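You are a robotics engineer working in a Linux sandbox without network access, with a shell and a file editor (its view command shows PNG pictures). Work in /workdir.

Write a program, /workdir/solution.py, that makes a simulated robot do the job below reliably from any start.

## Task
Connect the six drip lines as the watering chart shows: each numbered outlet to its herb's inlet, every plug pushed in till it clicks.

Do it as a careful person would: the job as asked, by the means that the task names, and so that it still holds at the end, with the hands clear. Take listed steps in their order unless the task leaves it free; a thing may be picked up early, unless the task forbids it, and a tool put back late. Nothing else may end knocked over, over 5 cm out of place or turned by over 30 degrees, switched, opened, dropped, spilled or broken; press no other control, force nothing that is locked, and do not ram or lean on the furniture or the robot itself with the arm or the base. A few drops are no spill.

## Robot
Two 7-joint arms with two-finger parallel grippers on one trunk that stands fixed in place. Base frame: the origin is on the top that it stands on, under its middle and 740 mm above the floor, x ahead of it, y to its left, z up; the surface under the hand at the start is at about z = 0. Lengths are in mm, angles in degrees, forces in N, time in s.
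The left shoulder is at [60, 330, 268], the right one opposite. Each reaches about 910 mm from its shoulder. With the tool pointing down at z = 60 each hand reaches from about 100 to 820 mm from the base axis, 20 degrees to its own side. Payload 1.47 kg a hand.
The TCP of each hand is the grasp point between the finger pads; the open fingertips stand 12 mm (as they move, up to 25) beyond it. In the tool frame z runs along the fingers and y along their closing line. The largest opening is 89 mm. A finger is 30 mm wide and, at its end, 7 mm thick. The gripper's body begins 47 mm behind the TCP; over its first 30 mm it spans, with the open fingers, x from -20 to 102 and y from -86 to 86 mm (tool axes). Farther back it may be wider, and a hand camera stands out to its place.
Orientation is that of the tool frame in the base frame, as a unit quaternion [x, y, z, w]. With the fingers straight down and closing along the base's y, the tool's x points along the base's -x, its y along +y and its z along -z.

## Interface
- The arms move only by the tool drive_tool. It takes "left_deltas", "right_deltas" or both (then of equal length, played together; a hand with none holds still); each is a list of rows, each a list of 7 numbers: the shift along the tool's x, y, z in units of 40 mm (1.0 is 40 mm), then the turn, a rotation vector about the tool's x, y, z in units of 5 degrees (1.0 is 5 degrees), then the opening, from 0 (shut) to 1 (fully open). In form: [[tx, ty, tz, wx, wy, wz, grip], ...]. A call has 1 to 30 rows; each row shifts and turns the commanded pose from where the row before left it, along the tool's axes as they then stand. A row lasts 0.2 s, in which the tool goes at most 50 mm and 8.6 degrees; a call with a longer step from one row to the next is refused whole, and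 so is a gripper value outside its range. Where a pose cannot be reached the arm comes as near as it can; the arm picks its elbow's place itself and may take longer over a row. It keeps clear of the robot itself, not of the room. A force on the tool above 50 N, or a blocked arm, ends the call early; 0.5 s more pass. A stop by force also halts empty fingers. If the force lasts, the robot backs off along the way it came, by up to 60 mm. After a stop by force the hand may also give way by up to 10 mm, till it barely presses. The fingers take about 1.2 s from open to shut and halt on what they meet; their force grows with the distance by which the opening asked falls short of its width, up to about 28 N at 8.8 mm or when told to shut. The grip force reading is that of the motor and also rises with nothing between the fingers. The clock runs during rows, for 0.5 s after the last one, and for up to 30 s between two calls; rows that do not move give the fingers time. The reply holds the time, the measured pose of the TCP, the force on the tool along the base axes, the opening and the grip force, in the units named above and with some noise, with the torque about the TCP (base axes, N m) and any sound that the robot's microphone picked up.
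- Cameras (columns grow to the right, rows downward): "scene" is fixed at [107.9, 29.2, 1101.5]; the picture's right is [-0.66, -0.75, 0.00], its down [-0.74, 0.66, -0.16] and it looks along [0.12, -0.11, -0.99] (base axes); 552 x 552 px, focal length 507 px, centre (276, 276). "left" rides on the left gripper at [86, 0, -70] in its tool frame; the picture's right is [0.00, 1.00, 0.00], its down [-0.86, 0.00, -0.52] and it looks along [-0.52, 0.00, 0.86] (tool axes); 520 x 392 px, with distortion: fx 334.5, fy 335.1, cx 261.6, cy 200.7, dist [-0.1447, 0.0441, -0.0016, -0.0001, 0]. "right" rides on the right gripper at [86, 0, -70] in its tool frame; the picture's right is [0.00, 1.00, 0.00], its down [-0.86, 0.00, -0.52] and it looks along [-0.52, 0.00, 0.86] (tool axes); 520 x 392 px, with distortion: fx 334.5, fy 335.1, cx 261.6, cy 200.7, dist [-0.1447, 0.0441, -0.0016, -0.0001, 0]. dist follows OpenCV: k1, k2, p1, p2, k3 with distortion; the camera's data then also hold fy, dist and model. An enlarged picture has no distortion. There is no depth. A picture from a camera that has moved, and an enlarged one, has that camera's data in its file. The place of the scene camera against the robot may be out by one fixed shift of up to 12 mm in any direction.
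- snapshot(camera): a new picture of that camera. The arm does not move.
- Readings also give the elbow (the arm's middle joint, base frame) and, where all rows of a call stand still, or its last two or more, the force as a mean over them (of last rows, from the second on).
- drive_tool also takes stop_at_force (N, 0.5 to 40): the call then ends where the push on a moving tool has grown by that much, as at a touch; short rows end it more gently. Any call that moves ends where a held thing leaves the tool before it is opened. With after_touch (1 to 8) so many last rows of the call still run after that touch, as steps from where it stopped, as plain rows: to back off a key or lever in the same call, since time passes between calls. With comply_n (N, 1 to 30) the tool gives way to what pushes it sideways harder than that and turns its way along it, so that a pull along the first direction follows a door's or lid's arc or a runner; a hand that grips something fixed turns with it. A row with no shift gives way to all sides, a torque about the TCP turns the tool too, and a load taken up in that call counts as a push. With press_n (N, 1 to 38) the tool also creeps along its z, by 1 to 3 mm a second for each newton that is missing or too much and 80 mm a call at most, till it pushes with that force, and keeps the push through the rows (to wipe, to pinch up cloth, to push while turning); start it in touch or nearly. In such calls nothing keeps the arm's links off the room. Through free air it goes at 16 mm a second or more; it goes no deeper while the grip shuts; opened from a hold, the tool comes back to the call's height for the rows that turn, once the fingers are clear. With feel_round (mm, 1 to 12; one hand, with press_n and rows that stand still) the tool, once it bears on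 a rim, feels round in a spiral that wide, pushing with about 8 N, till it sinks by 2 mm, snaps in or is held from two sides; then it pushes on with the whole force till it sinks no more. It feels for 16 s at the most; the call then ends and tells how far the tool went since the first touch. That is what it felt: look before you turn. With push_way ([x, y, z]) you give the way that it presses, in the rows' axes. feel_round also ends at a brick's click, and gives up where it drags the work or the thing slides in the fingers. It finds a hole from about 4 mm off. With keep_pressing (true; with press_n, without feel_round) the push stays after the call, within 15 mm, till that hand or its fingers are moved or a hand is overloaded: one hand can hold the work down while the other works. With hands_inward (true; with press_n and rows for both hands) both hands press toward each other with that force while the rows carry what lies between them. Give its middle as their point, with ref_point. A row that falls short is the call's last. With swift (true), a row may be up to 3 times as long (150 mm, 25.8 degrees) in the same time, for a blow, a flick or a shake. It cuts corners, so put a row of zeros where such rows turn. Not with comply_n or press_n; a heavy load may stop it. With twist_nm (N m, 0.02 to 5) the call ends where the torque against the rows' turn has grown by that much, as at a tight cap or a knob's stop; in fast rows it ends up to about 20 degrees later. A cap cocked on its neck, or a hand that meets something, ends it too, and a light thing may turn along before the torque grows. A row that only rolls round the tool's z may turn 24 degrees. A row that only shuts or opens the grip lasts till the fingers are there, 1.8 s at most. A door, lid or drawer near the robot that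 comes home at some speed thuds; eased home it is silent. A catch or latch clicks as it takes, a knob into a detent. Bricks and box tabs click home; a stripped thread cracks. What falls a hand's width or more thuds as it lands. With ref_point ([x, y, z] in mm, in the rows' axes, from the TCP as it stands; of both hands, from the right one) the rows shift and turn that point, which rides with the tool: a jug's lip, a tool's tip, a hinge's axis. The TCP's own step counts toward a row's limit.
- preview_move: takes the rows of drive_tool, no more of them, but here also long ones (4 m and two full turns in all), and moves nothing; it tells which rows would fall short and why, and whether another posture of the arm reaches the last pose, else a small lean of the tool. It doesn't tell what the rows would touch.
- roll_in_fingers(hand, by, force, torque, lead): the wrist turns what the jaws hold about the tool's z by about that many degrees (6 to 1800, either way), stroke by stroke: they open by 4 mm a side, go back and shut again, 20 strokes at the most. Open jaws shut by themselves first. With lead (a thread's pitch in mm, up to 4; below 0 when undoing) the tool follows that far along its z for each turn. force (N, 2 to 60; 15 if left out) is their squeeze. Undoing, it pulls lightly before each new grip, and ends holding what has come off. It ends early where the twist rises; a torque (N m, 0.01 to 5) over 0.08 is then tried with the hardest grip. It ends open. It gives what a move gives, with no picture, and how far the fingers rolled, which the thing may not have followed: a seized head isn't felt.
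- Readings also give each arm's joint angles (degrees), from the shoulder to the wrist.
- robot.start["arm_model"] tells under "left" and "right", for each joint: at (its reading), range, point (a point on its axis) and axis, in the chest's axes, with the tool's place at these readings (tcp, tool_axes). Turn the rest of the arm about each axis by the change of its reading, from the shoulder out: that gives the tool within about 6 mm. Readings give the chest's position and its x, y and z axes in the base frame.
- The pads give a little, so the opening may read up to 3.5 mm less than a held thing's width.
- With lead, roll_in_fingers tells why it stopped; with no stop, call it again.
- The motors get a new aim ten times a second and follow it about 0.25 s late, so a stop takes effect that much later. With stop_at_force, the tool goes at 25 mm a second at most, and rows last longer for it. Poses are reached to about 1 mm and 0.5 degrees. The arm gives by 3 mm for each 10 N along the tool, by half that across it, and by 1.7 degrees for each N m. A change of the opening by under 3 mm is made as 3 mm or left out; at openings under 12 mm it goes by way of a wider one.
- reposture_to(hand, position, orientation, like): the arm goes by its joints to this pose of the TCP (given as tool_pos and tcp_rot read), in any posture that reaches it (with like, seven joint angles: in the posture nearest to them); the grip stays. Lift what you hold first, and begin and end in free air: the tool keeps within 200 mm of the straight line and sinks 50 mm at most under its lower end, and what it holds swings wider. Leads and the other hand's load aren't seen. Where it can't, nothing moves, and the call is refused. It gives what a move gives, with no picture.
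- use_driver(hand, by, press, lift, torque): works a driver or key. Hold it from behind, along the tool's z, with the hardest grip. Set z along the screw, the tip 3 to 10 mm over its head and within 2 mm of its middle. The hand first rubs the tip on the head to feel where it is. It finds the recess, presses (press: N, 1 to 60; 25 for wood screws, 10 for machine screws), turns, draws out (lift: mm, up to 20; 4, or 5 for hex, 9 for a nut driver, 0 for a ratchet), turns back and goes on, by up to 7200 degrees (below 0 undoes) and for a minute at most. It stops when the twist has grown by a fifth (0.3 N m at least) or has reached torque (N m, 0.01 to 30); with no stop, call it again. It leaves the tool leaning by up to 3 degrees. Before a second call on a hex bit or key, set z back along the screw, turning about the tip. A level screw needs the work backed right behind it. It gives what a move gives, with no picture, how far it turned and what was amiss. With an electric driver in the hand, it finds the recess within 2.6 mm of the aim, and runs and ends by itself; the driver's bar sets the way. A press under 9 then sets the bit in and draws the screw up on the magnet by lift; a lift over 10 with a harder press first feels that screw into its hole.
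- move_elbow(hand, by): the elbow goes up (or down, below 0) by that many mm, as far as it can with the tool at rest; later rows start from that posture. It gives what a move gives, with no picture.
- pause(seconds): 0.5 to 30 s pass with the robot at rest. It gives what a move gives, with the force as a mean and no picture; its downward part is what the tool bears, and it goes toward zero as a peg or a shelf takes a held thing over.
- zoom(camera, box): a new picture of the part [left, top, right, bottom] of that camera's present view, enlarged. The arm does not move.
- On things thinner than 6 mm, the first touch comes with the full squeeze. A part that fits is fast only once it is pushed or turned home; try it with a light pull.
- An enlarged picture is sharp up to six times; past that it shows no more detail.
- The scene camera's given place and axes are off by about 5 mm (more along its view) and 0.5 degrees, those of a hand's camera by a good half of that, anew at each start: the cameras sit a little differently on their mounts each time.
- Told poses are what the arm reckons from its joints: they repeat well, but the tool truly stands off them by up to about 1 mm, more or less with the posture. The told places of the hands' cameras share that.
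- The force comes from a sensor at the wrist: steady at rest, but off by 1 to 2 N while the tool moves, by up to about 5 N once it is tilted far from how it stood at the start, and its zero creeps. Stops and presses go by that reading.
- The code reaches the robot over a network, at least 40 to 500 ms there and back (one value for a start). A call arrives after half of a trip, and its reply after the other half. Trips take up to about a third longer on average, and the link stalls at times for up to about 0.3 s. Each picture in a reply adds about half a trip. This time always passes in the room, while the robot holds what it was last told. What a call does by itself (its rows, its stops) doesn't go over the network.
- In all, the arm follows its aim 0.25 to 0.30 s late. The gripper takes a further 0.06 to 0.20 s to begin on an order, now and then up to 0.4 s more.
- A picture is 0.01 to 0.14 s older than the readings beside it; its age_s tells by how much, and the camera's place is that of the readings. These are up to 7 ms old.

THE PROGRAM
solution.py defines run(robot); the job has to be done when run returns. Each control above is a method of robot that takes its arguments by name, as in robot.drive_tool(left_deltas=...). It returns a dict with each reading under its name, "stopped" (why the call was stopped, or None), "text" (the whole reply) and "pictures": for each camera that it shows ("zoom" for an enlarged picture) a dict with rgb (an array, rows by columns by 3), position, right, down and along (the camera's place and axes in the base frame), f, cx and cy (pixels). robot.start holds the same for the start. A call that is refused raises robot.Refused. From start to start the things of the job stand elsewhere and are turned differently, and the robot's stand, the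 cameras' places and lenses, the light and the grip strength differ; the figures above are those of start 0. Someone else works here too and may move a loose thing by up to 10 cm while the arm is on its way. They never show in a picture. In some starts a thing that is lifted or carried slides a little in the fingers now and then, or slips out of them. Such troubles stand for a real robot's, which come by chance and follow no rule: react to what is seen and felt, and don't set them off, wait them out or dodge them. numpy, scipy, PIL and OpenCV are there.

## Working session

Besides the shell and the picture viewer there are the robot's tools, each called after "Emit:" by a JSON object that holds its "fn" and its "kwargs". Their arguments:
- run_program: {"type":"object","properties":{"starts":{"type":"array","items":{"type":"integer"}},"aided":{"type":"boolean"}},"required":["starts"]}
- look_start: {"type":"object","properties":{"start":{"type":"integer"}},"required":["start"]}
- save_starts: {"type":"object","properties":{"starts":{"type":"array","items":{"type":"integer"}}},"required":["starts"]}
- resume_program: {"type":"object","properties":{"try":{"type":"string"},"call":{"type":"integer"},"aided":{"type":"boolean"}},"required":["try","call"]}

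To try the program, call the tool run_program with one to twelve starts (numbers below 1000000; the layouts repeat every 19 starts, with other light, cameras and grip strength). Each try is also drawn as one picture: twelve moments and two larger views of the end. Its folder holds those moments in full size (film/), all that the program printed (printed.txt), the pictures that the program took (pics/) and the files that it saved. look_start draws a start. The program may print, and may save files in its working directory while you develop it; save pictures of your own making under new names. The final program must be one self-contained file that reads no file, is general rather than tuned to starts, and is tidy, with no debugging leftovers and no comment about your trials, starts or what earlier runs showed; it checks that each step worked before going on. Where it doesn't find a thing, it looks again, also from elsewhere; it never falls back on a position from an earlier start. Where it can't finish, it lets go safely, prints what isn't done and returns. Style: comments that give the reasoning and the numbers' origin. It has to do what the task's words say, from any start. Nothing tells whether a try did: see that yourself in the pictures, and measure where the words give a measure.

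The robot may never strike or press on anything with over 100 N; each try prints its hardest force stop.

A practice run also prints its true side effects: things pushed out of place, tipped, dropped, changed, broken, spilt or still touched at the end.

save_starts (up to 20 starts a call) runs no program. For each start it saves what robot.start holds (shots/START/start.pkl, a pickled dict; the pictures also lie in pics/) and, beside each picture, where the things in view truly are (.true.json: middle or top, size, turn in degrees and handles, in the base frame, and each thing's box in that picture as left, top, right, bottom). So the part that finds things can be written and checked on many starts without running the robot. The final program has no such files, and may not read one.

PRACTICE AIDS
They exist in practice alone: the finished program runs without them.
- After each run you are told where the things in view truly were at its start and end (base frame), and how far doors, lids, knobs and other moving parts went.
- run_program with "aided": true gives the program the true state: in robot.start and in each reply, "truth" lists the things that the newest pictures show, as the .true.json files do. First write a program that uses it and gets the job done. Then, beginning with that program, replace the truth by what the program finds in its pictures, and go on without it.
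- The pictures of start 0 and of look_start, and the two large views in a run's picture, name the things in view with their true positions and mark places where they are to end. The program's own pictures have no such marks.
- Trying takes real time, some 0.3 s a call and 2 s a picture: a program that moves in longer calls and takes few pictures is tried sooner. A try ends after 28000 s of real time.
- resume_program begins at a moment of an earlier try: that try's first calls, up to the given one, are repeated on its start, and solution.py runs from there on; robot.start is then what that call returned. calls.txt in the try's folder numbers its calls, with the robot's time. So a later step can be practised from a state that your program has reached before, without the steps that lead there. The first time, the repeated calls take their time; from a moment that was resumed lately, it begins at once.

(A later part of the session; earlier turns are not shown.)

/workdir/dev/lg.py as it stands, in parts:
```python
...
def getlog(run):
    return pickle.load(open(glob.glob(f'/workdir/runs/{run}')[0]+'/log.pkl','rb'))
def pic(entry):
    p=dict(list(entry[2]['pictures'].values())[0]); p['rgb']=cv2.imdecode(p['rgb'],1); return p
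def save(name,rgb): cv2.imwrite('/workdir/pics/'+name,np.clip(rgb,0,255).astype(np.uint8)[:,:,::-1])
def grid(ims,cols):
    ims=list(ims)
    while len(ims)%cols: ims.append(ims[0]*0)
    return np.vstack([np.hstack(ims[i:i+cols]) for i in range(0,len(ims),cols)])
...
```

```bash
cd /workdir && ls -la . src dev runs && cat src/a_head.py src/b_geom.py src/c_motion.py
```

```text
.:
total 52
drwxr-xr-x  8 agent agent  4096 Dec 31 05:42 .
drwxr-xr-x 22 root  root   4096 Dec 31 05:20 ..
drwxr-xr-x  2 agent agent  4096 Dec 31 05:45 dev
drwxr-xr-x  2 agent agent  4096 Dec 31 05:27 pics
drwxr-xr-x 11 agent agent  4096 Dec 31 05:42 runs
drwxr-xr-x 21 agent agent  4096 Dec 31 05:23 shots
-rw-r--r--  1 agent agent 16589 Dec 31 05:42 solution.py
drwxr-xr-x  2 agent agent  4096 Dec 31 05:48 src
drwxr-xr-x  3 agent agent  4096 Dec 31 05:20 start0

dev:
total 52
drwxr-xr-x 2 agent agent 4096 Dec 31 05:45 .
drwxr-xr-x 8 agent agent 4096 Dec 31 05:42 ..
-rw-r--r-- 1 agent agent 1838 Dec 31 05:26 base0.py
-rw-r--r-- 1 agent agent  990 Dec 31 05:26 ex1.py
-rw-r--r-- 1 agent agent 1253 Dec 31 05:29 ex2.py
-rw-r--r-- 1 agent agent 2327 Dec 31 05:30 ex3.py
-rw-r--r-- 1 agent agent  893 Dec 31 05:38 ex4.py
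-rw-r--r-- 1 agent agent 2267 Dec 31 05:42 ex5.py
-rw-r--r-- 1 agent agent 1920 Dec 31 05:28 kin.py
-rw-r--r-- 1 agent agent  768 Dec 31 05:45 lg.py
-rw-r--r-- 1 agent agent  534 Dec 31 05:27 mont.py
-rw-r--r-- 1 agent agent 1107 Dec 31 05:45 rec.py
-rw-r--r-- 1 agent agent 1161 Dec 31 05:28 u.py

runs:
total 44
drwxr-xr-x 11 agent agent 4096 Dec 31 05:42 .
drwxr-xr-x  8 agent agent 4096 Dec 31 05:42 ..
drwxr-xr-x  3 agent agent 4096 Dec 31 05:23 002_start1
drwxr-xr-x  4 agent agent 4096 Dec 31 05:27 003_start1
drwxr-xr-x  4 agent agent 4096 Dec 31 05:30 004_start1
drwxr-xr-x  4 agent agent 4096 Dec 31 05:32 005_start1
drwxr-xr-x  4 agent agent 4096 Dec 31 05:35 006_start1
drwxr-xr-x  4 agent agent 4096 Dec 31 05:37 007_start1
drwxr-xr-x  4 agent agent 4096 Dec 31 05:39 008_start1
drwxr-xr-x  4 agent agent 4096 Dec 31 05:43 009_start0
drwxr-xr-x  4 agent agent 4096 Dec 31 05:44 009_start6

src:
total 44
drwxr-xr-x 2 agent agent 4096 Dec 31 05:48 .
drwxr-xr-x 8 agent agent 4096 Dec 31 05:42 ..
-rw-r--r-- 1 agent agent 1383 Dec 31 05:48 a_head.py
-rw-r--r-- 1 agent agent 3232 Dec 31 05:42 b_geom.py
-rw-r--r-- 1 agent agent 9666 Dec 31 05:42 c_motion.py
-rw-r--r-- 1 agent agent 2451 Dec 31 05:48 d_fit.py
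-rw-r--r-- 1 agent agent 9356 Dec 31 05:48 e_rig.py
import itertools
from dataclasses import dataclass

import cv2
import numpy as np
from scipy import ndimage
from scipy.optimize import linear_sum_assignment
from scipy.spatial.transform import Rotation

UP = np.array([0.0, 0.0, 1.0])

# The gripper (data sheet, and its outline as the hand camera sees it; tool axes).
FULL_OPENING = 88.8
FINGER_REACH = 25.0        # from the TCP to the tips when nearly shut
FINGER_HALF = 15.0         # half of a finger's width
FINGER_THICK = 7.0
HAND_HALF = 62.0           # half of the hand's width at its knuckles when nearly shut
FINGER_EDGES = np.array([  # of one open finger: pad's far side, pad's end, tip, back
    [[-14.4, 44.4, 7.0], [-14.4, 44.4, -16.0]],
    [[-10.0, 44.4, 10.7], [11.0, 44.4, 10.7]],
    [[13.2, 47.5, 12.6], [13.2, 51.5, 12.6]],
    [[13.2, 53.4, 9.0], [13.2, 53.4, -2.0]]])

# A plug, measured in close pictures: a hexagonal body, a nose before it, a boot behind.
BODY_HALF = 13.0
BODY_RADIUS = 8.08         # to a corner; 14 mm across the flats
NOSE = 12.0
BOOT = 10.0
LINE_RADIUS = 3.0
HUES = {"red": 357, "orange": 18, "yellow": 49, "green": 132, "blue": 222}
COLOURS = (*HUES, "white")

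# A socket: a dark hole with a thin white rim, inside a brass ring (radii).
RIM, RING_INNER, RING_OUTER = 3.6, 5.7, 8.2


class Setback(Exception):
    """A step did not work. The job looks again and tries another way."""


# ---------------------------------------------------------------- geometry

def unit(v):
    v = np.asarray(v, float)
    return v / np.maximum(np.linalg.norm(v, axis=-1, keepdims=True), 1e-9)


def heading(yaw):
    """The level direction at an angle from the base's x."""
    return np.array([np.cos(np.radians(yaw)), np.sin(np.radians(yaw)), 0.0])


def yaw_of(v):
    return float(np.degrees(np.arctan2(v[1], v[0])))


def wrap(angle):
    return (angle + 180.0) % 360.0 - 180.0


def at_height(p, z):
    return np.array([p[0], p[1], z], float)


def attitude(yaw, tilt=0.0, roll=0.0):
    """Tool axes with the fingers down and the camera looking along yaw.

    Tilt swings the fingertips forward, roll swings them to the left.
    """
    turn = Rotation.from_euler("ZXY", [yaw, roll, -tilt], degrees=True)
    return turn.as_matrix() @ np.diag([-1.0, 1.0, -1.0])


def turn_between(a, b):
    """Rotation vector in degrees, in the axes a, that turns a into b."""
    return Rotation.from_matrix(a.T @ b).as_rotvec(degrees=True)


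def between(start, end, step, turn):
    """Poses along the straight way from start (left out) to end."""
    (p, a), (q, b) = start, end
    w = turn_between(a, b)
    n = int(np.ceil(max(np.linalg.norm(q - p) / step, np.linalg.norm(w) / turn, 1)))
    return [(p + (q - p) * t, a @ Rotation.from_rotvec(w * t, degrees=True).as_matrix())
            for t in np.arange(1, n + 1) / n]


def sample(image, uv):
    """Bilinear values of an image at pixel places of any shape (..., 2)."""
    flat = np.ascontiguousarray(uv, np.float32).reshape(len(uv), -1, 2)
    values = cv2.remap(image, flat, None, cv2.INTER_LINEAR, borderMode=cv2.BORDER_REPLICATE)
    return values.reshape(uv.shape[:-1] + image.shape[2:])


class View:
    """A picture together with the camera that took it."""

    def __init__(self, picture, shift=0.0):
        self.rgb = np.asarray(picture["rgb"], np.float32)
        self.eye = np.asarray(picture["position"], float) + shift
        self.axes = np.array([picture[k] for k in ("right", "down", "along")], float).T
        self.focal = np.array([picture["f"], picture.get("fy", picture["f"])], float)
        self.centre = np.array([picture["cx"], picture["cy"]], float)
        self.dist = np.asarray(picture.get("dist", np.zeros(5)), float)
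        self.size = np.array(self.rgb.shape[1::-1])

    def project(self, points):
        c = (np.asarray(points, float) - self.eye) @ self.axes
        # The lens polynomial folds back far outside the picture, hence the clip.
        n = np.clip(c[..., :2] / np.maximum(c[..., 2:], 1.0), -1.5, 1.5)
        if self.dist.any():
            k1, k2, p1, p2, k3 = self.dist
            x, y = n[..., 0], n[..., 1]
            r = x * x + y * y
            n = np.stack([x * k + 2 * p1 * x * y + p2 * (r + 2 * x * x),
                          y * k + 2 * p2 * x * y + p1 * (r + 2 * y * y)], -1)
        return n * self.focal + self.centre

    def sees(self, points, margin=1.0):
        uv = self.project(points)
        return ((uv >= margin) & (uv <= self.size - 1 - margin)).all(-1)

    def colours(self, points):
        return sample(self.rgb, self.project(points))


# ------------------------------------------------------------------ motion

class Arm:
    """Kinematics of one arm, used to choose a posture that suits a whole move.

    With the wrist in its usual posture the elbow cannot fold enough for plugs
    near the arm's foot, and the last joint meets its limit just where a plug
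    points away from the shoulder. With the wrist turned over, both go well but
    the reach is shorter. So the posture is chosen anew for each plug.
    """

    def __init__(self, model, chest, chest_axes):
        self.zero = np.array(model["at"], float)
        self.low, self.high = np.array(model["range"], float).T
        self.points = np.array(model["point"]) @ chest_axes + chest
        self.axes = unit(np.array(model["axis"]) @ chest_axes)
        self.tcp = np.array(model["tcp"]) @ chest_axes + chest
        self.tool = (np.array(model["tool_axes"]) @ chest_axes).T
        self.skews = np.array([np.cross(np.eye(3), a) for a in self.axes])

    def forward(self, q):
        """TCP, tool axes, joint points and joint axes for postures (n, 7)."""
        angle = np.radians(q - self.zero)[..., None, None]
        turns = np.eye(3) + np.sin(angle) * self.skews + (1 - np.cos(angle)) * (self.skews @ self.skews)
        rot, shift = np.tile(np.eye(3), (len(q), 1, 1)), np.zeros((len(q), 3))
        points, axes = [], []
        for i in range(7):
            points.append(rot @ self.points[i] + shift)
            axes.append(rot @ self.axes[i])
            rot = rot @ turns[:, i]
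            shift = points[-1] - rot @ self.points[i]
        return rot @ self.tcp + shift, rot @ self.tool, np.stack(points, 1), np.stack(axes, 1)

    def margin(self, q):
        return np.minimum(q - self.low, self.high - q).min(-1)

    def solve(self, pose, q, rounds):
        """Damped least squares; the spare joint steers away from the limits."""
        q = np.array(q, float)
        for i in range(rounds + 1):
            tcp, tool, points, axes = self.forward(q)
            # 200 mm of shift weigh as much as one radian of turn.
            turn = Rotation.from_matrix(pose[1] @ tool.transpose(0, 2, 1)).as_rotvec()
            error = np.hstack([(pose[0] - tcp) / 200, turn])
            if i == rounds:
                return q, np.linalg.norm(error, axis=1) < 0.005
            jac_t = np.concatenate([np.cross(axes, tcp[:, None] - points) / 200, axes], 2)
            jac = jac_t.transpose(0, 2, 1)
            wish = np.maximum(self.low + 30 - q, 0) - np.maximum(q + 30 - self.high, 0)
            wish[:, 2] -= 0.08 * q[:, 2]
            wish = np.radians(np.clip(0.5 * wish, -8, 8))[..., None] * (i < rounds - 2)
            gain = np.linalg.solve(jac @ jac_t + 3e-4 * np.eye(6), error[..., None] - jac @ wish)
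            step = (wish + jac_t @ gain)[..., 0]
            q += np.degrees(step / np.maximum(1, np.abs(step).max(1, keepdims=True) / 0.35))

    def postures(self, path, now):
        """Postures at path[0] from which all of the path can be driven: (cost, joints), best first."""
        seeds = np.array([[0, 0, swing, 130, roll, bend, 0] for swing in (-40, 0, 40)
                          for roll, bend in ((0, 45), (150, -45), (-150, -45))], float)
        tcp, _, points, axes = self.forward(seeds)
        for q, p, joints, spin in zip(seeds, tcp, points, axes[:, 0, 2]):
            q[0] = wrap(yaw_of(path[0][0] - joints[0]) - yaw_of(p - joints[0])) * np.sign(spin)
        _, tool, _, axes = self.forward(seeds)
        for q, rot, spin in zip(seeds, tool, axes[:, 6, 2]):
            q[6] = wrap(yaw_of(path[0][1][:, 1]) - yaw_of(rot[:, 1])) * np.sign(spin)
        # Near its limit the last joint may come from either side.
        other = seeds[np.abs(seeds[:, 6]) > 130]
        other[:, 6] -= 360 * np.sign(other[:, 6])
        first, good = self.solve(path[0], np.vstack([seeds, other, [now]]), 30)
        q, margin, elbow = first, self.margin(first), self.forward(first)[2][:, 3, 2]
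        for start, end in zip(path, path[1:]):
            for pose in between(start, end, 70, 25):
                q, reached = self.solve(pose, q, 6)
                good &= reached
                margin = np.minimum(margin, self.margin(q))
            elbow = np.minimum(elbow, self.forward(q)[2][:, 3, 2])
        # An elbow above the shoulder is clear of all that stands on the table.
        elbow = elbow - self.points[0, 2]
        good &= (margin > 3) & (elbow > 40)
        cost = (np.maximum(20 - margin, 0) / 8 + np.maximum(200 - elbow, 0) / 150
                + np.abs(first - now).max(1) / 200)
        found = []
        for i in np.argsort(cost):
            if good[i] and all(np.abs(first[i] - known).max() > 25 for _, known in found):
                found.append((cost[i], first[i]))
        return found


class Link:
    """The robot and its newest readings, shared by both hands."""

    def __init__(self, robot):
        self.robot = robot
        self.state = dict(robot.start)

    def call(self, control, **arguments):
        try:
            reply = getattr(self.robot, control)(**arguments)
        except self.robot.Refused as refusal:
            raise Setback(f"{control} was refused: {refusal}") from None
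        if "left_tool_pos" in reply:
            self.state = reply
        return reply


class Hand:
    """One arm with its gripper and camera, driven in base coordinates."""

    def __init__(self, link, name):
        self.link, self.name = link, name
        self.side = 1 if name == "left" else -1
        start = link.robot.start
        self.arm = Arm(start["arm_model"][name], np.array(start["chest position"]),
                       np.array(start["chest axes"]))
        self.asked = self.opening
        self.mount_error = np.zeros(3)
        # The camera's model in the tool's frame, to aim pictures before they are taken.
        self.camera = self.snapshot()
        position, axes = self.pose
        self.camera.eye = (self.camera.eye - position) @ axes
        self.camera.axes = axes.T @ self.camera.axes

    def reading(self, name):
        return np.array(self.link.state[f"{self.name}_{name}"], float)

    @property
    def position(self):
        return self.reading("tool_pos")

    @property
    def axes(self):
        return Rotation.from_quat(self.reading("tcp_rot")).as_matrix()

    @property
    def pose(self):
        return self.position, self.axes

    @property
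    def joints(self):
        return self.reading("joint angles")

    @property
    def opening(self):
        return float(self.reading("opening"))

    @property
    def force(self):
        return self.reading("ft_force")

    def drive(self, *poses, step=35.0, turn=8.0, rest=0, **options):
        """Go straight through poses in rows of at most step and turn. True unless stopped."""
        way = [self.pose]
        for pose in poses:
            way += between(way[-1], pose, step, turn)
        way += way[-1:] * rest
        grip = float(np.clip(self.asked / FULL_OPENING, 0, 1))
        rows = [[*((q - p) @ a / 40).tolist(), *(turn_between(a, b) / 5).tolist(), grip]
                for (p, a), (q, b) in zip(way, way[1:])]
        rows = np.round(rows, 6).tolist()
        for i in range(0, len(rows), 30):
            if self.link.call("drive_tool", **{f"{self.name}_deltas": rows[i:i + 30]}, **options)["stopped"]:
                return False
        return True

    def shift(self, by, **options):
        return self.drive((self.position + by, self.axes), **options)

    def is_at(self, pose):
        return (np.linalg.norm(pose[0] - self.position) < 4
                and np.linalg.norm(turn_between(self.axes, pose[1])) < 2)

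    def move(self, *poses, **options):
        """Like drive, but the last pose has to be reached; the arm gets a second go at it."""
        if self.drive(*poses, **options) and not self.is_at(poses[-1]):
            self.drive(poses[-1], **options)
        if not self.is_at(poses[-1]):
            raise Setback(self.link.state["stopped"] or f"the {self.name} arm fell short")

    def set_opening(self, opening):
        self.asked = opening
        return self.drive(rest=1)

    def reposture(self, pose, joints):
        self.link.call("reposture_to", hand=self.name, position=pose[0].tolist(), like=joints.tolist(),
                       orientation=Rotation.from_matrix(pose[1]).as_quat().tolist())
        if not self.is_at(pose):
            raise Setback(self.link.state["stopped"] or f"the {self.name} arm fell short")

    def pose_for_eye(self, eye, axes):
        """The tool pose that puts the camera at eye."""
        return np.asarray(eye, float) - axes @ self.camera.eye, axes

    def snapshot(self):
        picture = self.link.call("snapshot", camera=self.name)["pictures"][self.name]
        return View(picture, self.axes @ self.mount_error)

    def zoom(self, points, around=0.0):
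        """An enlarged picture of the points and of so many mm around them."""
        local = (np.reshape(points, (-1, 3)) - self.position) @ self.axes - self.mount_error
        size = self.camera.size
        uv = np.clip(self.camera.project(local), 0, size)
        rim = around * self.camera.focal / np.linalg.norm(local - self.camera.eye, axis=1).min()
        low, high = np.maximum(uv.min(0) - rim, 0), np.minimum(uv.max(0) + rim, size)
        span = size * np.clip(((high - low) / size).max(), 1 / 6, 1)
        corner = np.clip((low + high - span) / 2, 0, size - span)
        box = [int(round(v)) for v in (*corner, *(corner + span))]
        picture = self.link.call("zoom", camera=self.name, box=box)["pictures"]["zoom"]
        return View(picture, self.axes @ self.mount_error)
```

```bash
cd /workdir && cat src/d_fit.py src/e_rig.py
```

```text
# ------------------------------------------------- fitting shapes to pictures

def blur(image, sigma):
    return cv2.GaussianBlur(np.asarray(image, np.float32), (0, 0), sigma)


def search(score, start, spread, rounds=8, count=400):
    """Maximise a vectorised score by the cross-entropy method: (best, its score)."""
    rng = np.random.default_rng(0)
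    best = np.array(start, float)
    tries = best + rng.standard_normal((3 * count, len(best))) * spread
    for _ in range(rounds):
        tries[0] = best
        scores = score(tries)
        elite = tries[np.argsort(-scores)[:count // 8]]
        best = elite[0]
        # Spread about the best try, not the mean, so the search does not close in too early.
        mix = rng.standard_normal((count, len(elite))) / np.sqrt(len(elite))
        tries = elite[:len(elite) // 4].mean(0) + 0.9 * mix @ (elite - best)
    return best, float(scores.max())


def across(view, image, a, b, inside, gap, count=7):
    """Mean step of an image across the segments a-b, inner side minus outer, and their lengths in px."""
    t = ((np.arange(count) + 0.5) / count)[:, None]
    ua, ub = view.project(a), view.project(b)
    if view.dist.any():
        uv = view.project(a[..., None, :] + (b - a)[..., None, :] * t)
    else:
        uv = ua[..., None, :] + (ub - ua)[..., None, :] * t
    normal = unit(ub - ua)[..., ::-1] * [1, -1]
    normal *= np.sign((normal * (view.project(inside) - ua)).sum(-1, keepdims=True))
    offset = gap * normal[..., None, :]
    step = sample(image, uv + offset) - sample(image, uv - offset)
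    return step.mean(2), np.linalg.norm(ub - ua, axis=-1)


def mount_error(camera, views):
    """How far the camera sits from its given place, in tool axes, judged by the open fingers.

    In the mean of several pictures the dark fingers stay and the background fades.
    """
    grey = np.mean([view.rgb.mean(2) for view in views], 0)
    edges = np.concatenate([FINGER_EDGES, FINGER_EDGES * [1, -1, 1]])
    inside = np.array([[4, 46 * np.sign(edge[0, 1]), -4] for edge in edges])
    shift = np.zeros(3)
    for sigma, spread in ((2.5, 3.5), (0.8, 0.5)):
        image = blur(grey, sigma)

        def score(shifts):
            s = shifts[:, None]
            step, _ = across(camera, image, edges[:, 0] - s, edges[:, 1] - s, inside - s, sigma)
            return np.sqrt(np.maximum(-step, 0)).mean(1)

        shift, _ = search(score, shift, spread)
    return shift


# ------------------------------------------------------ sockets and the chart

@dataclass(eq=False)
class Socket:
    centre: np.ndarray
    axis: np.ndarray = None        # the way a plug goes in
    name: str = ""
    is_outlet: bool = False
    partner: "Socket" = None       # the socket that the chart joins it to
    colour: str = None             # of the plug that is in it
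    misses: int = 0


def ring_response(rgb):
    """How much each place of a 1 mm grid looks like a brass ring around a dark hole."""
    light = rgb.mean(2)
    brass = blur((rgb[..., 1] - rgb[..., 2]) / (blur(light, 6) + 20), 0.7)

    def around(image, radius):
        angles = np.radians(np.arange(0, 360, 30))
        return np.array([np.roll(image, (round(radius * np.sin(a)), round(radius * np.cos(a))), (0, 1))
                         for a in angles])

    # Two thirds of the way round, the ring has to be yellower than both its sides.
    ring = around(brass, (RING_INNER + RING_OUTER) / 2) - np.maximum(around(brass, RING_OUTER + 3), brass)
    return blur(np.sort(ring, 0)[3:8].mean(0), 0.7)


def find_rings(views):
    """The twelve places where at least two views agree on a ring, or fewer if some are missing."""
    depths = np.arange(50, 151, 3) + max(view.eye[0] for view in views) + 100
    heights = np.arange(10, 90)
    ys = np.arange(round(min(v.eye[1] for v in views)) - 220, max(v.eye[1] for v in views) + 220)
    volume = np.zeros((len(depths), len(heights), len(ys)), np.float32)
    for layer, x in zip(volume, depths):
        votes = np.zeros((len(views),) + layer.shape, np.float32)
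        for vote, view in zip(votes, views):
            near = np.abs(ys - view.eye[1]) < 220
            points = np.stack(np.broadcast_arrays(x, ys[near], heights[:, None]), -1)
            vote[:, near] = ring_response(view.colours(points)) * view.sees(points, 12)
        layer[:] = np.sort(votes, 0)[-2]
    best, rings, strengths = volume.max(0), [], []
    for _ in range(13):
        row, column = np.unravel_index(best.argmax(), best.shape)
        rings.append(np.array([depths[volume[:, row, column].argmax()], ys[column], heights[row]], float))
        strengths.append(best[row, column])
        best[:, max(column - 20, 0):column + 21] = 0
    print('ring strengths', np.round(strengths, 2).tolist())  #DBG
    return [ring for ring, s in zip(rings[:12], strengths) if s > max(2 * strengths[12], 0.03)]


def fit_ring(views, centre, axis, spread):
    """The middle of a socket from the edges of its ring and rim, and how clearly they show."""
    side = np.cross(UP, axis)
    angles = np.radians(np.arange(0, 360, 12))[:, None]
    circle = np.cos(angles) * side + np.sin(angles) * UP
    for gap, spread in ((1.0, spread), (0.4, 0.5)):
        images = []
        for view in views:
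            px_per_mm = view.focal[0] / np.linalg.norm(centre - view.eye)
            rgb = blur(view.rgb, max(0.7 * gap * px_per_mm, 0.5))
            images.append((rgb[..., 1] - rgb[..., 2], rgb.mean(2)))

        def score(centres):
            total = 0
            for view, (brass, light) in zip(views, images):
                def on(image, radius):
                    return sample(image, view.project(centres[:, None] + radius * circle))
                steps = [on(brass, RING_OUTER - gap) - on(brass, RING_OUTER + gap),
                         on(brass, RING_INNER + gap) - on(brass, RING_INNER - gap),
                         on(light, RIM) - (on(light, RIM - 1.2) + on(light, RIM + 1.2)) / 2]
                total = total + np.mean([np.arcsinh(step / 10).mean(1) for step in steps], 0)
            return total / len(views)

        centre, clarity = search(score, centre, spread)
    return centre, clarity


def make_sockets(rings, views):
    """Sockets from left to right. Those of one box share a face, whose normal they get."""
    sockets = []
    for ring in sorted(rings, key=lambda ring: -ring[1]):
        nearest = sorted(views, key=lambda view: abs(view.eye[1] - ring[1]))[:3]
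        centre, _ = fit_ring([v for v in nearest if v.sees(ring, 12)], ring, heading(0), 1.5)
        sockets.append(Socket(centre))
    for socket in sockets:
        # Outlets stand 35 mm apart, inlets 98 mm.
        gaps = sorted(np.linalg.norm(socket.centre - other.centre) for other in sockets)
        socket.is_outlet = bool(gaps[1] < 60)
    for _, box in itertools.groupby(sockets, lambda socket: socket.is_outlet):
        box = list(box)
        x, y, _ = np.array([socket.centre for socket in box]).T
        slope = np.polyfit(y, x, 1)[0] if len(box) > 1 else 0.0
        for socket in box:
            socket.axis = unit([1.0, -slope, 0.0])
    return sockets


def blobs(mask, least):
    """Boxes (left, top, width, height, area) of the mask's parts, and the mask without smaller ones."""
    _, labels, stats, _ = cv2.connectedComponentsWithStats(mask.astype(np.uint8))
    keep = 1 + np.flatnonzero(stats[1:, 4] >= least)
    return stats[keep], np.isin(labels, keep)


def otsu(values):
    return cv2.threshold(np.clip(values, 0, 255).astype(np.uint8), 0, 255, cv2.THRESH_OTSU)[0]


def glyph(ink, mask):
    """A word or digit cut out and brought to one size, so that a dot product compares two."""
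    if not len(rows):
        raise Setback("some writing could not be made out")
    cut = ink[rows.min():rows.max() + 1, columns.min():columns.max() + 1]
    small = blur(cv2.resize(cut, (96, 24), interpolation=cv2.INTER_AREA), 1.3)
    return unit((small - small.mean()).ravel())


def without_rim(mask):
    """The mask without those parts that touch its border."""
    labels, _ = ndimage.label(mask)
    return mask & ~np.isin(labels, np.concatenate([labels[0], labels[-1], labels[:, 0], labels[:, -1]]))


def read_label(socket, views):
    """The white digit or word on the face above a socket, seen square on."""
    view = min(views, key=lambda view: abs(view.eye[1] - socket.centre[1]))
    half = 17 if socket.is_outlet else 48          # half way to the next socket
    left, up = np.meshgrid(np.arange(half, -half, -0.4), np.arange(46, 9, -0.4))
    points = socket.centre + left[..., None] * np.cross(UP, socket.axis) + up[..., None] * UP
    ink = view.colours(points).min(2)
    return glyph(ink, without_rim(blobs(ink > otsu(ink), 60)[1]))


def read_chart(view, foot):
    """The chart's rows as (digit, word). A row is a dark tile with a digit, an arrow and a word."""
    # Seen square on; the board leans back by about 20 degrees.
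    lean = np.array([np.sin(np.radians(20)), 0, np.cos(np.radians(20))])
    left, up = np.meshgrid(np.arange(220, -220, -0.6), np.arange(380, -50, -0.6))
    points = foot + left[..., None] * heading(90) + up[..., None] * lean
    grey = view.colours(points).mean(2)
    paper = blur(cv2.morphologyEx(blur(grey, 1.5), cv2.MORPH_CLOSE, np.ones((91, 91))), 10)
    ink = 1 - grey / paper
    marks, dark = blobs(ink > 0.33, 60)
    x, y, w, h, area = marks.T
    # Tiles measure about 40 by 33 mm and stand in one column.
    tiles = marks[(w > 50) & (w < 90) & (h > 42) & (h < 80) & (area > 0.6 * w * h)]
    tiles = [t for t in tiles if (np.abs(tiles[:, 0] - t[0]) < 30).sum() >= 4]
    if len(tiles) != 6:
        raise Setback("the chart's six rows were not found")
    rows = []
    for left, top, width, height, _ in sorted(tiles, key=lambda tile: tile[1]):
        tile = np.s_[top + 2:top + height - 2, left + 2:left + width - 2]
        digit = glyph(-ink[tile], without_rim(blobs(~dark[tile], 60)[1]))
        in_row = (x > left + width) & (np.abs(y + h / 2 - top - height / 2) < height / 4) & (h < height)
        row = marks[in_row & (h > height / 6)]
        row = row[np.argsort(row[:, 0])]
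        if len(row) < 2:
            raise Setback("a row of the chart could not be read")
        # The word follows the arrow and ends at the first gap wider than those between letters.
        gaps = row[2:, 0] - row[1:-1, 0] - row[1:-1, 2]
        letters = row[1:2 + int(np.argmax(np.append(gaps > height / 3, True)))]
        mask = np.zeros_like(dark)
        for lx, ly, lw, lh, _ in letters:
            mask[ly:ly + lh, lx:lx + lw] = True
        rows.append((digit, glyph(ink, mask)))
    return rows


def pair_sockets(sockets, rows, views):
    """Join outlets to inlets by matching the chart's writing to the labels above the sockets."""
    chosen = []
    for column, is_outlet in enumerate((True, False)):
        group = [socket for socket in sockets if socket.is_outlet == is_outlet]
        if len(group) != len(rows):
            raise Setback("six outlets and six inlets were not found")
        likeness = np.array([row[column] for row in rows]) @ np.array([read_label(s, views) for s in group]).T
        order = linear_sum_assignment(-likeness)[1]
        print('likeness', np.round(likeness[np.arange(6), order], 2).tolist(), 'next', np.round(np.sort(likeness, 1)[:, -2], 2).tolist(), order)  #DBG
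        if (likeness.argmax(1) != order).any():
            raise Setback("the chart's writing does not match the labels clearly")
        for i, socket in enumerate(group):
            socket.name = f"{'outlet' if is_outlet else 'inlet'} {i + 1} from the left"
        chosen.append([group[i] for i in order])
    for outlet, inlet in zip(*chosen):
        outlet.partner, inlet.partner = inlet, outlet
```

```bash
cd /workdir && cat dev/rec.py dev/lg.py dev/mont.py dev/ex5.py
```

```text
# ---- development recorder
import pickle as _pk, traceback as _tb
_run = run
class _Rec:
    def __init__(s, r):
        s.r = r; s.start = r.start; s.Refused = r.Refused; s.log = [('start', {}, s._pack(r.start))]
    def _pack(s, rep):
        rep = dict(rep)
        rep['pictures'] = {k: dict(v, rgb=cv2.imencode('.png', np.asarray(v['rgb'], np.uint8))[1]) for k, v in rep.get('pictures', {}).items()}
        return rep
    def __getattr__(s, name):
        def f(**k):
            try: rep = getattr(s.r, name)(**k)
            except s.r.Refused as e:
                s.log.append((name, k, {'refused': str(e)})); raise
            s.log.append((name, k, s._pack(rep))); s.last = rep
            return rep
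        return f
def run(robot):
    r = _Rec(robot)
    import builtins
    globals()['print'] = lambda *a: builtins.print(f'[{len(r.log)-1}]', *a)
    np.set_printoptions(precision=1, suppress=True, linewidth=200)
    try: _run(r)
    except Exception: _tb.print_exc(); print(_tb.format_exc())
    finally:
        _pk.dump(r.log, open('log.pkl', 'wb'))
        builtins.print(' ' * 2600)
import pickle, glob, cv2, numpy as np, sys, os
np.set_printoptions(precision=1, suppress=True, linewidth=200)
for _f in sorted(glob.glob('/workdir/src/*.py')): exec(compile(open(_f).read(),_f,'exec'))
def getlog(run):
    return pickle.load(open(glob.glob(f'/workdir/runs/{run}')[0]+'/log.pkl','rb'))
def pic(entry):
    p=dict(list(entry[2]['pictures'].values())[0]); p['rgb']=cv2.imdecode(p['rgb'],1); return p
def save(name,rgb): cv2.imwrite('/workdir/pics/'+name,np.clip(rgb,0,255).astype(np.uint8)[:,:,::-1])
def grid(ims,cols):
    ims=list(ims)
    while len(ims)%cols: ims.append(ims[0]*0)
    return np.vstack([np.hstack(ims[i:i+cols]) for i in range(0,len(ims),cols)])
def state_before(L,i):
    while 'left_tool_pos' not in L[i][2]: i-=1
    return L[i][2]
import sys,cv2,numpy as np
# usage: mont.py out cols [r] files...
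out=sys.argv[1]; cols=int(sys.argv[2]); fs=sys.argv[3:]
rot=False
if fs[0]=='r': rot=True; fs=fs[1:]
ims=[]
for f in fs:
    im=cv2.imread(f)
    if rot: im=im[::-1,::-1].copy()
    if ims and im.shape!=ims[0].shape: im=cv2.resize(im,ims[0].shape[1::-1])
    cv2.putText(im,f.split('/')[-1],(3,12),0,0.45,(0,255,255),1)
    ims.append(im)
while len(ims)%cols: ims.append(ims[0]*0)
cv2.imwrite(out,np.vstack([np.hstack(ims[i:i+cols]) for i in range(0,len(ims),cols)]))
FULL_OPENING=88.8
def run(robot):
    link=Link(robot); H={n:Hand(link,n) for n in ('left','right')}
    def goto(h,pose,more=()):
        ps=h.arm.postures([pose,*more],h.joints)
        for c,q in ps:
            try:
                t=link.state['time']; h.reposture(pose,q); print(h.name,pose[0],'like',q,'got',h.joints,'cost %.1f'%c,'dt %.1f'%(link.state['time']-t)); return
            except Setback as e: print('fail',q,e)
        print('NO POSTURE',pose[0]); h.move(pose)
    def park(h): goto(h,(np.array([230,560.*h.side,340]),attitude(90*h.side)))
    for h in H.values():
        p=h.position
        h.move((np.array([min(p[0],340),p[1],340]),h.axes))
    park(H['right'])
    for h in H.values():
        for y in ((20,160,300,440) if h.side>0 else (-120,-260,-400,-540)):
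            goto(h,h.pose_for_eye([240,y,230],attitude(0,22))); h.snapshot()
        tr=robot.snapshot(camera='scene')['truth']
        yc=np.mean([t['centre'][1] for t in tr if 'line' in t['name']])
        ye=h.side*max(h.side*yc,-70)
        if h.side*yc>-60 or h.side<0:
            goto(h,h.pose_for_eye([190,yc,370],attitude(0,40))); h.snapshot(); h.zoom([[535,yc-150,90],[535,yc+150,90],[640,yc,400]])
        goto(h,h.pose_for_eye([190,ye,540],attitude(0,-11,np.degrees(np.arctan2(yc-ye,540)))))
        h.snapshot()
        h.set_opening(22)
        for s in (1,-1): h.zoom([[x,yc+s*y,0] for x in (135,445) for y in (-15,470)])
        for col in ('white','red') if h.side>0 else ('green','blue'):
            ps=[t['centre'] for t in tr if t['name']==col+' plug' and (t['centre'][1]-yc)*h.side>0]
            if not ps:
                c=[t for t in tr if t['name']==col+' drip line'][0]['corners']; ps=[np.array(max(c,key=lambda p:p[1]*h.side))+[0,22*h.side,0]]
            p=np.array(ps[0],float); A=attitude(90*h.side,3); d=heading(90*h.side)
            look=h.pose_for_eye(p-50*d+175*UP,A); hov=(p-8*d+48*UP,A)
            goto(h,(look[0]+130*UP,A),[look,hov,(p-8*d+18*UP,A)])
            try:
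                h.move(look); h.zoom(p,45); h.move(hov); h.zoom(p,28); print('plug',col,p,h.joints)
            except Setback as e: print('FAIL',e,h.position,h.joints,link.state['text'][-300:])
            h.drive((np.array([290,h.position[1],240]),A))
        park(h)
```

View /workdir/start0/pics/000_scene.png

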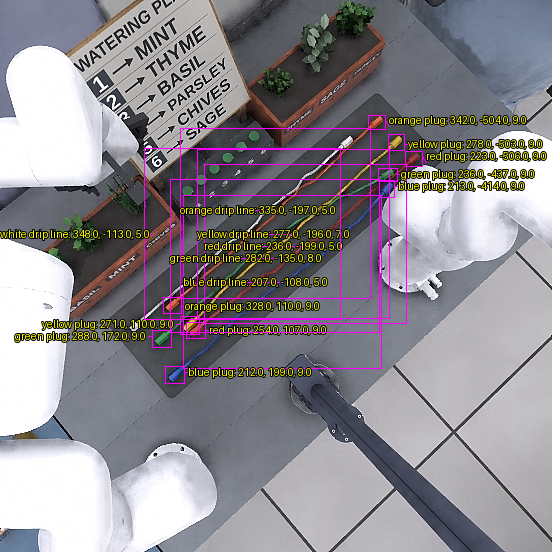

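```bash
cd /workdir && cat > /tmp/a.py <<'E'
exec(open('/workdir/dev/lg.py').read())
L=getlog('009_start0')
for i,e in enumerate(L):
    if e[0] in('zoom','snapshot'): 
        p=pic(e); print(i,e[0],e[1],p['rgb'].shape,np.array(p['position']),p['f'])
save('a.png',grid([pic(L[i])['rgb'][::-1,::-1] for i in (19,20,49,50)],2))
save('b.png',grid([cv2.resize(pic(L[i])['rgb'][::-1,::-1],(520,392)) for i in (23,25,29,31,53,55,59,61)],4))
E
python3 /tmp/a.py
```

```text
1 snapshot {'camera': 'left'} (392, 520, 3) [414.2  13.2 373.6] 334.5
2 snapshot {'camera': 'right'} (392, 520, 3) [  31.8 -726.9  306.3] 334.5
7 snapshot {'camera': 'left'} (392, 520, 3) [240.   19.1 229. ] 334.5
9 snapshot {'camera': 'left'} (392, 520, 3) [239.8 160.1 229.8] 334.5
11 snapshot {'camera': 'left'} (392, 520, 3) [239.9 300.4 229.8] 334.5
13 snapshot {'camera': 'left'} (392, 520, 3) [239.8 439.6 229.7] 334.5
14 snapshot {'camera': 'scene'} (552, 552, 3) [ 107.9   29.2 1101.5] 507.4
17 snapshot {'camera': 'left'} (392, 520, 3) [189.4 -69.9 540.5] 334.5
19 zoom {'camera': 'left', 'box': [251, 42, 520, 244]} (392, 520, 3) [190.  -69.9 539.9] 583.8
20 zoom {'camera': 'left', 'box': [12, 39, 271, 233]} (392, 520, 3) [190.  -69.9 539.9] 608.1
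23 zoom {'camera': 'left', 'box': [149, 8, 369, 175]} (392, 520, 3) [344.5 143.9 183.4] 733.5
25 zoom {'camera': 'left', 'box': [180, 175, 348, 301]} (392, 520, 3) [346.4  97.3 121.9] 1011.1
29 zoom {'camera': 'left', 'box': [153, 10, 373, 176]} (392, 520, 3) [255.3  56.6 184.1] 739.2
31 zoom {'camera': 'left', 'box': [176, 176, 342, 302]} (392, 520, 3) [253.    9.1 121.9] 1019.3
35 snapshot {'camera': 'right'} (392, 520, 3) [ 239.5 -120.5  230.1] 334.5
37 snapshot {'camera': 'right'} (392, 520, 3) [ 239.4 -260.2  230. ] 334.5
39 snapshot {'camera': 'right'} (392, 520, 3) [ 239.7 -400.   230. ] 334.5
41 snapshot {'camera': 'right'} (392, 520, 3) [ 240.9 -538.9  229.7] 334.5
42 snapshot {'camera': 'scene'} (552, 552, 3) [ 107.9   29.2 1101.5] 507.4
44 snapshot {'camera': 'right'} (392, 520, 3) [ 190.2 -156.9  370.5] 334.5
45 zoom {'camera': 'right', 'box': [90, 82, 430, 338]} (392, 520, 3) [ 190.4 -156.9  370.4] 480.3
47 snapshot {'camera': 'right'} (392, 520, 3) [ 189.8 -156.7  540.4] 334.5
49 zoom {'camera': 'right', 'box': [251, 36, 520, 239]} (392, 520, 3) [ 190.2 -158.9  539.9] 582.7
50 zoom {'camera': 'right', 'box': [0, 35, 270, 239]} (392, 520, 3) [ 190.2 -158.9  539.9] 579.9
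53 zoom {'camera': 'right', 'box': [151, 10, 371, 176]} (392, 520, 3) [ 235.8 -387.8  184.3] 739.2
55 zoom {'camera': 'right', 'box': [181, 178, 347, 303]} (392, 520, 3) [ 234.8 -339.6  122.7] 1023.2
59 zoom {'camera': 'right', 'box': [151, 11, 371, 176]} (392, 520, 3) [ 212.7 -364.2  183.9] 744.3
61 zoom {'camera': 'right', 'box': [179, 177, 345, 302]} (392, 520, 3) [ 213.6 -317.   122.8] 1023.8
```

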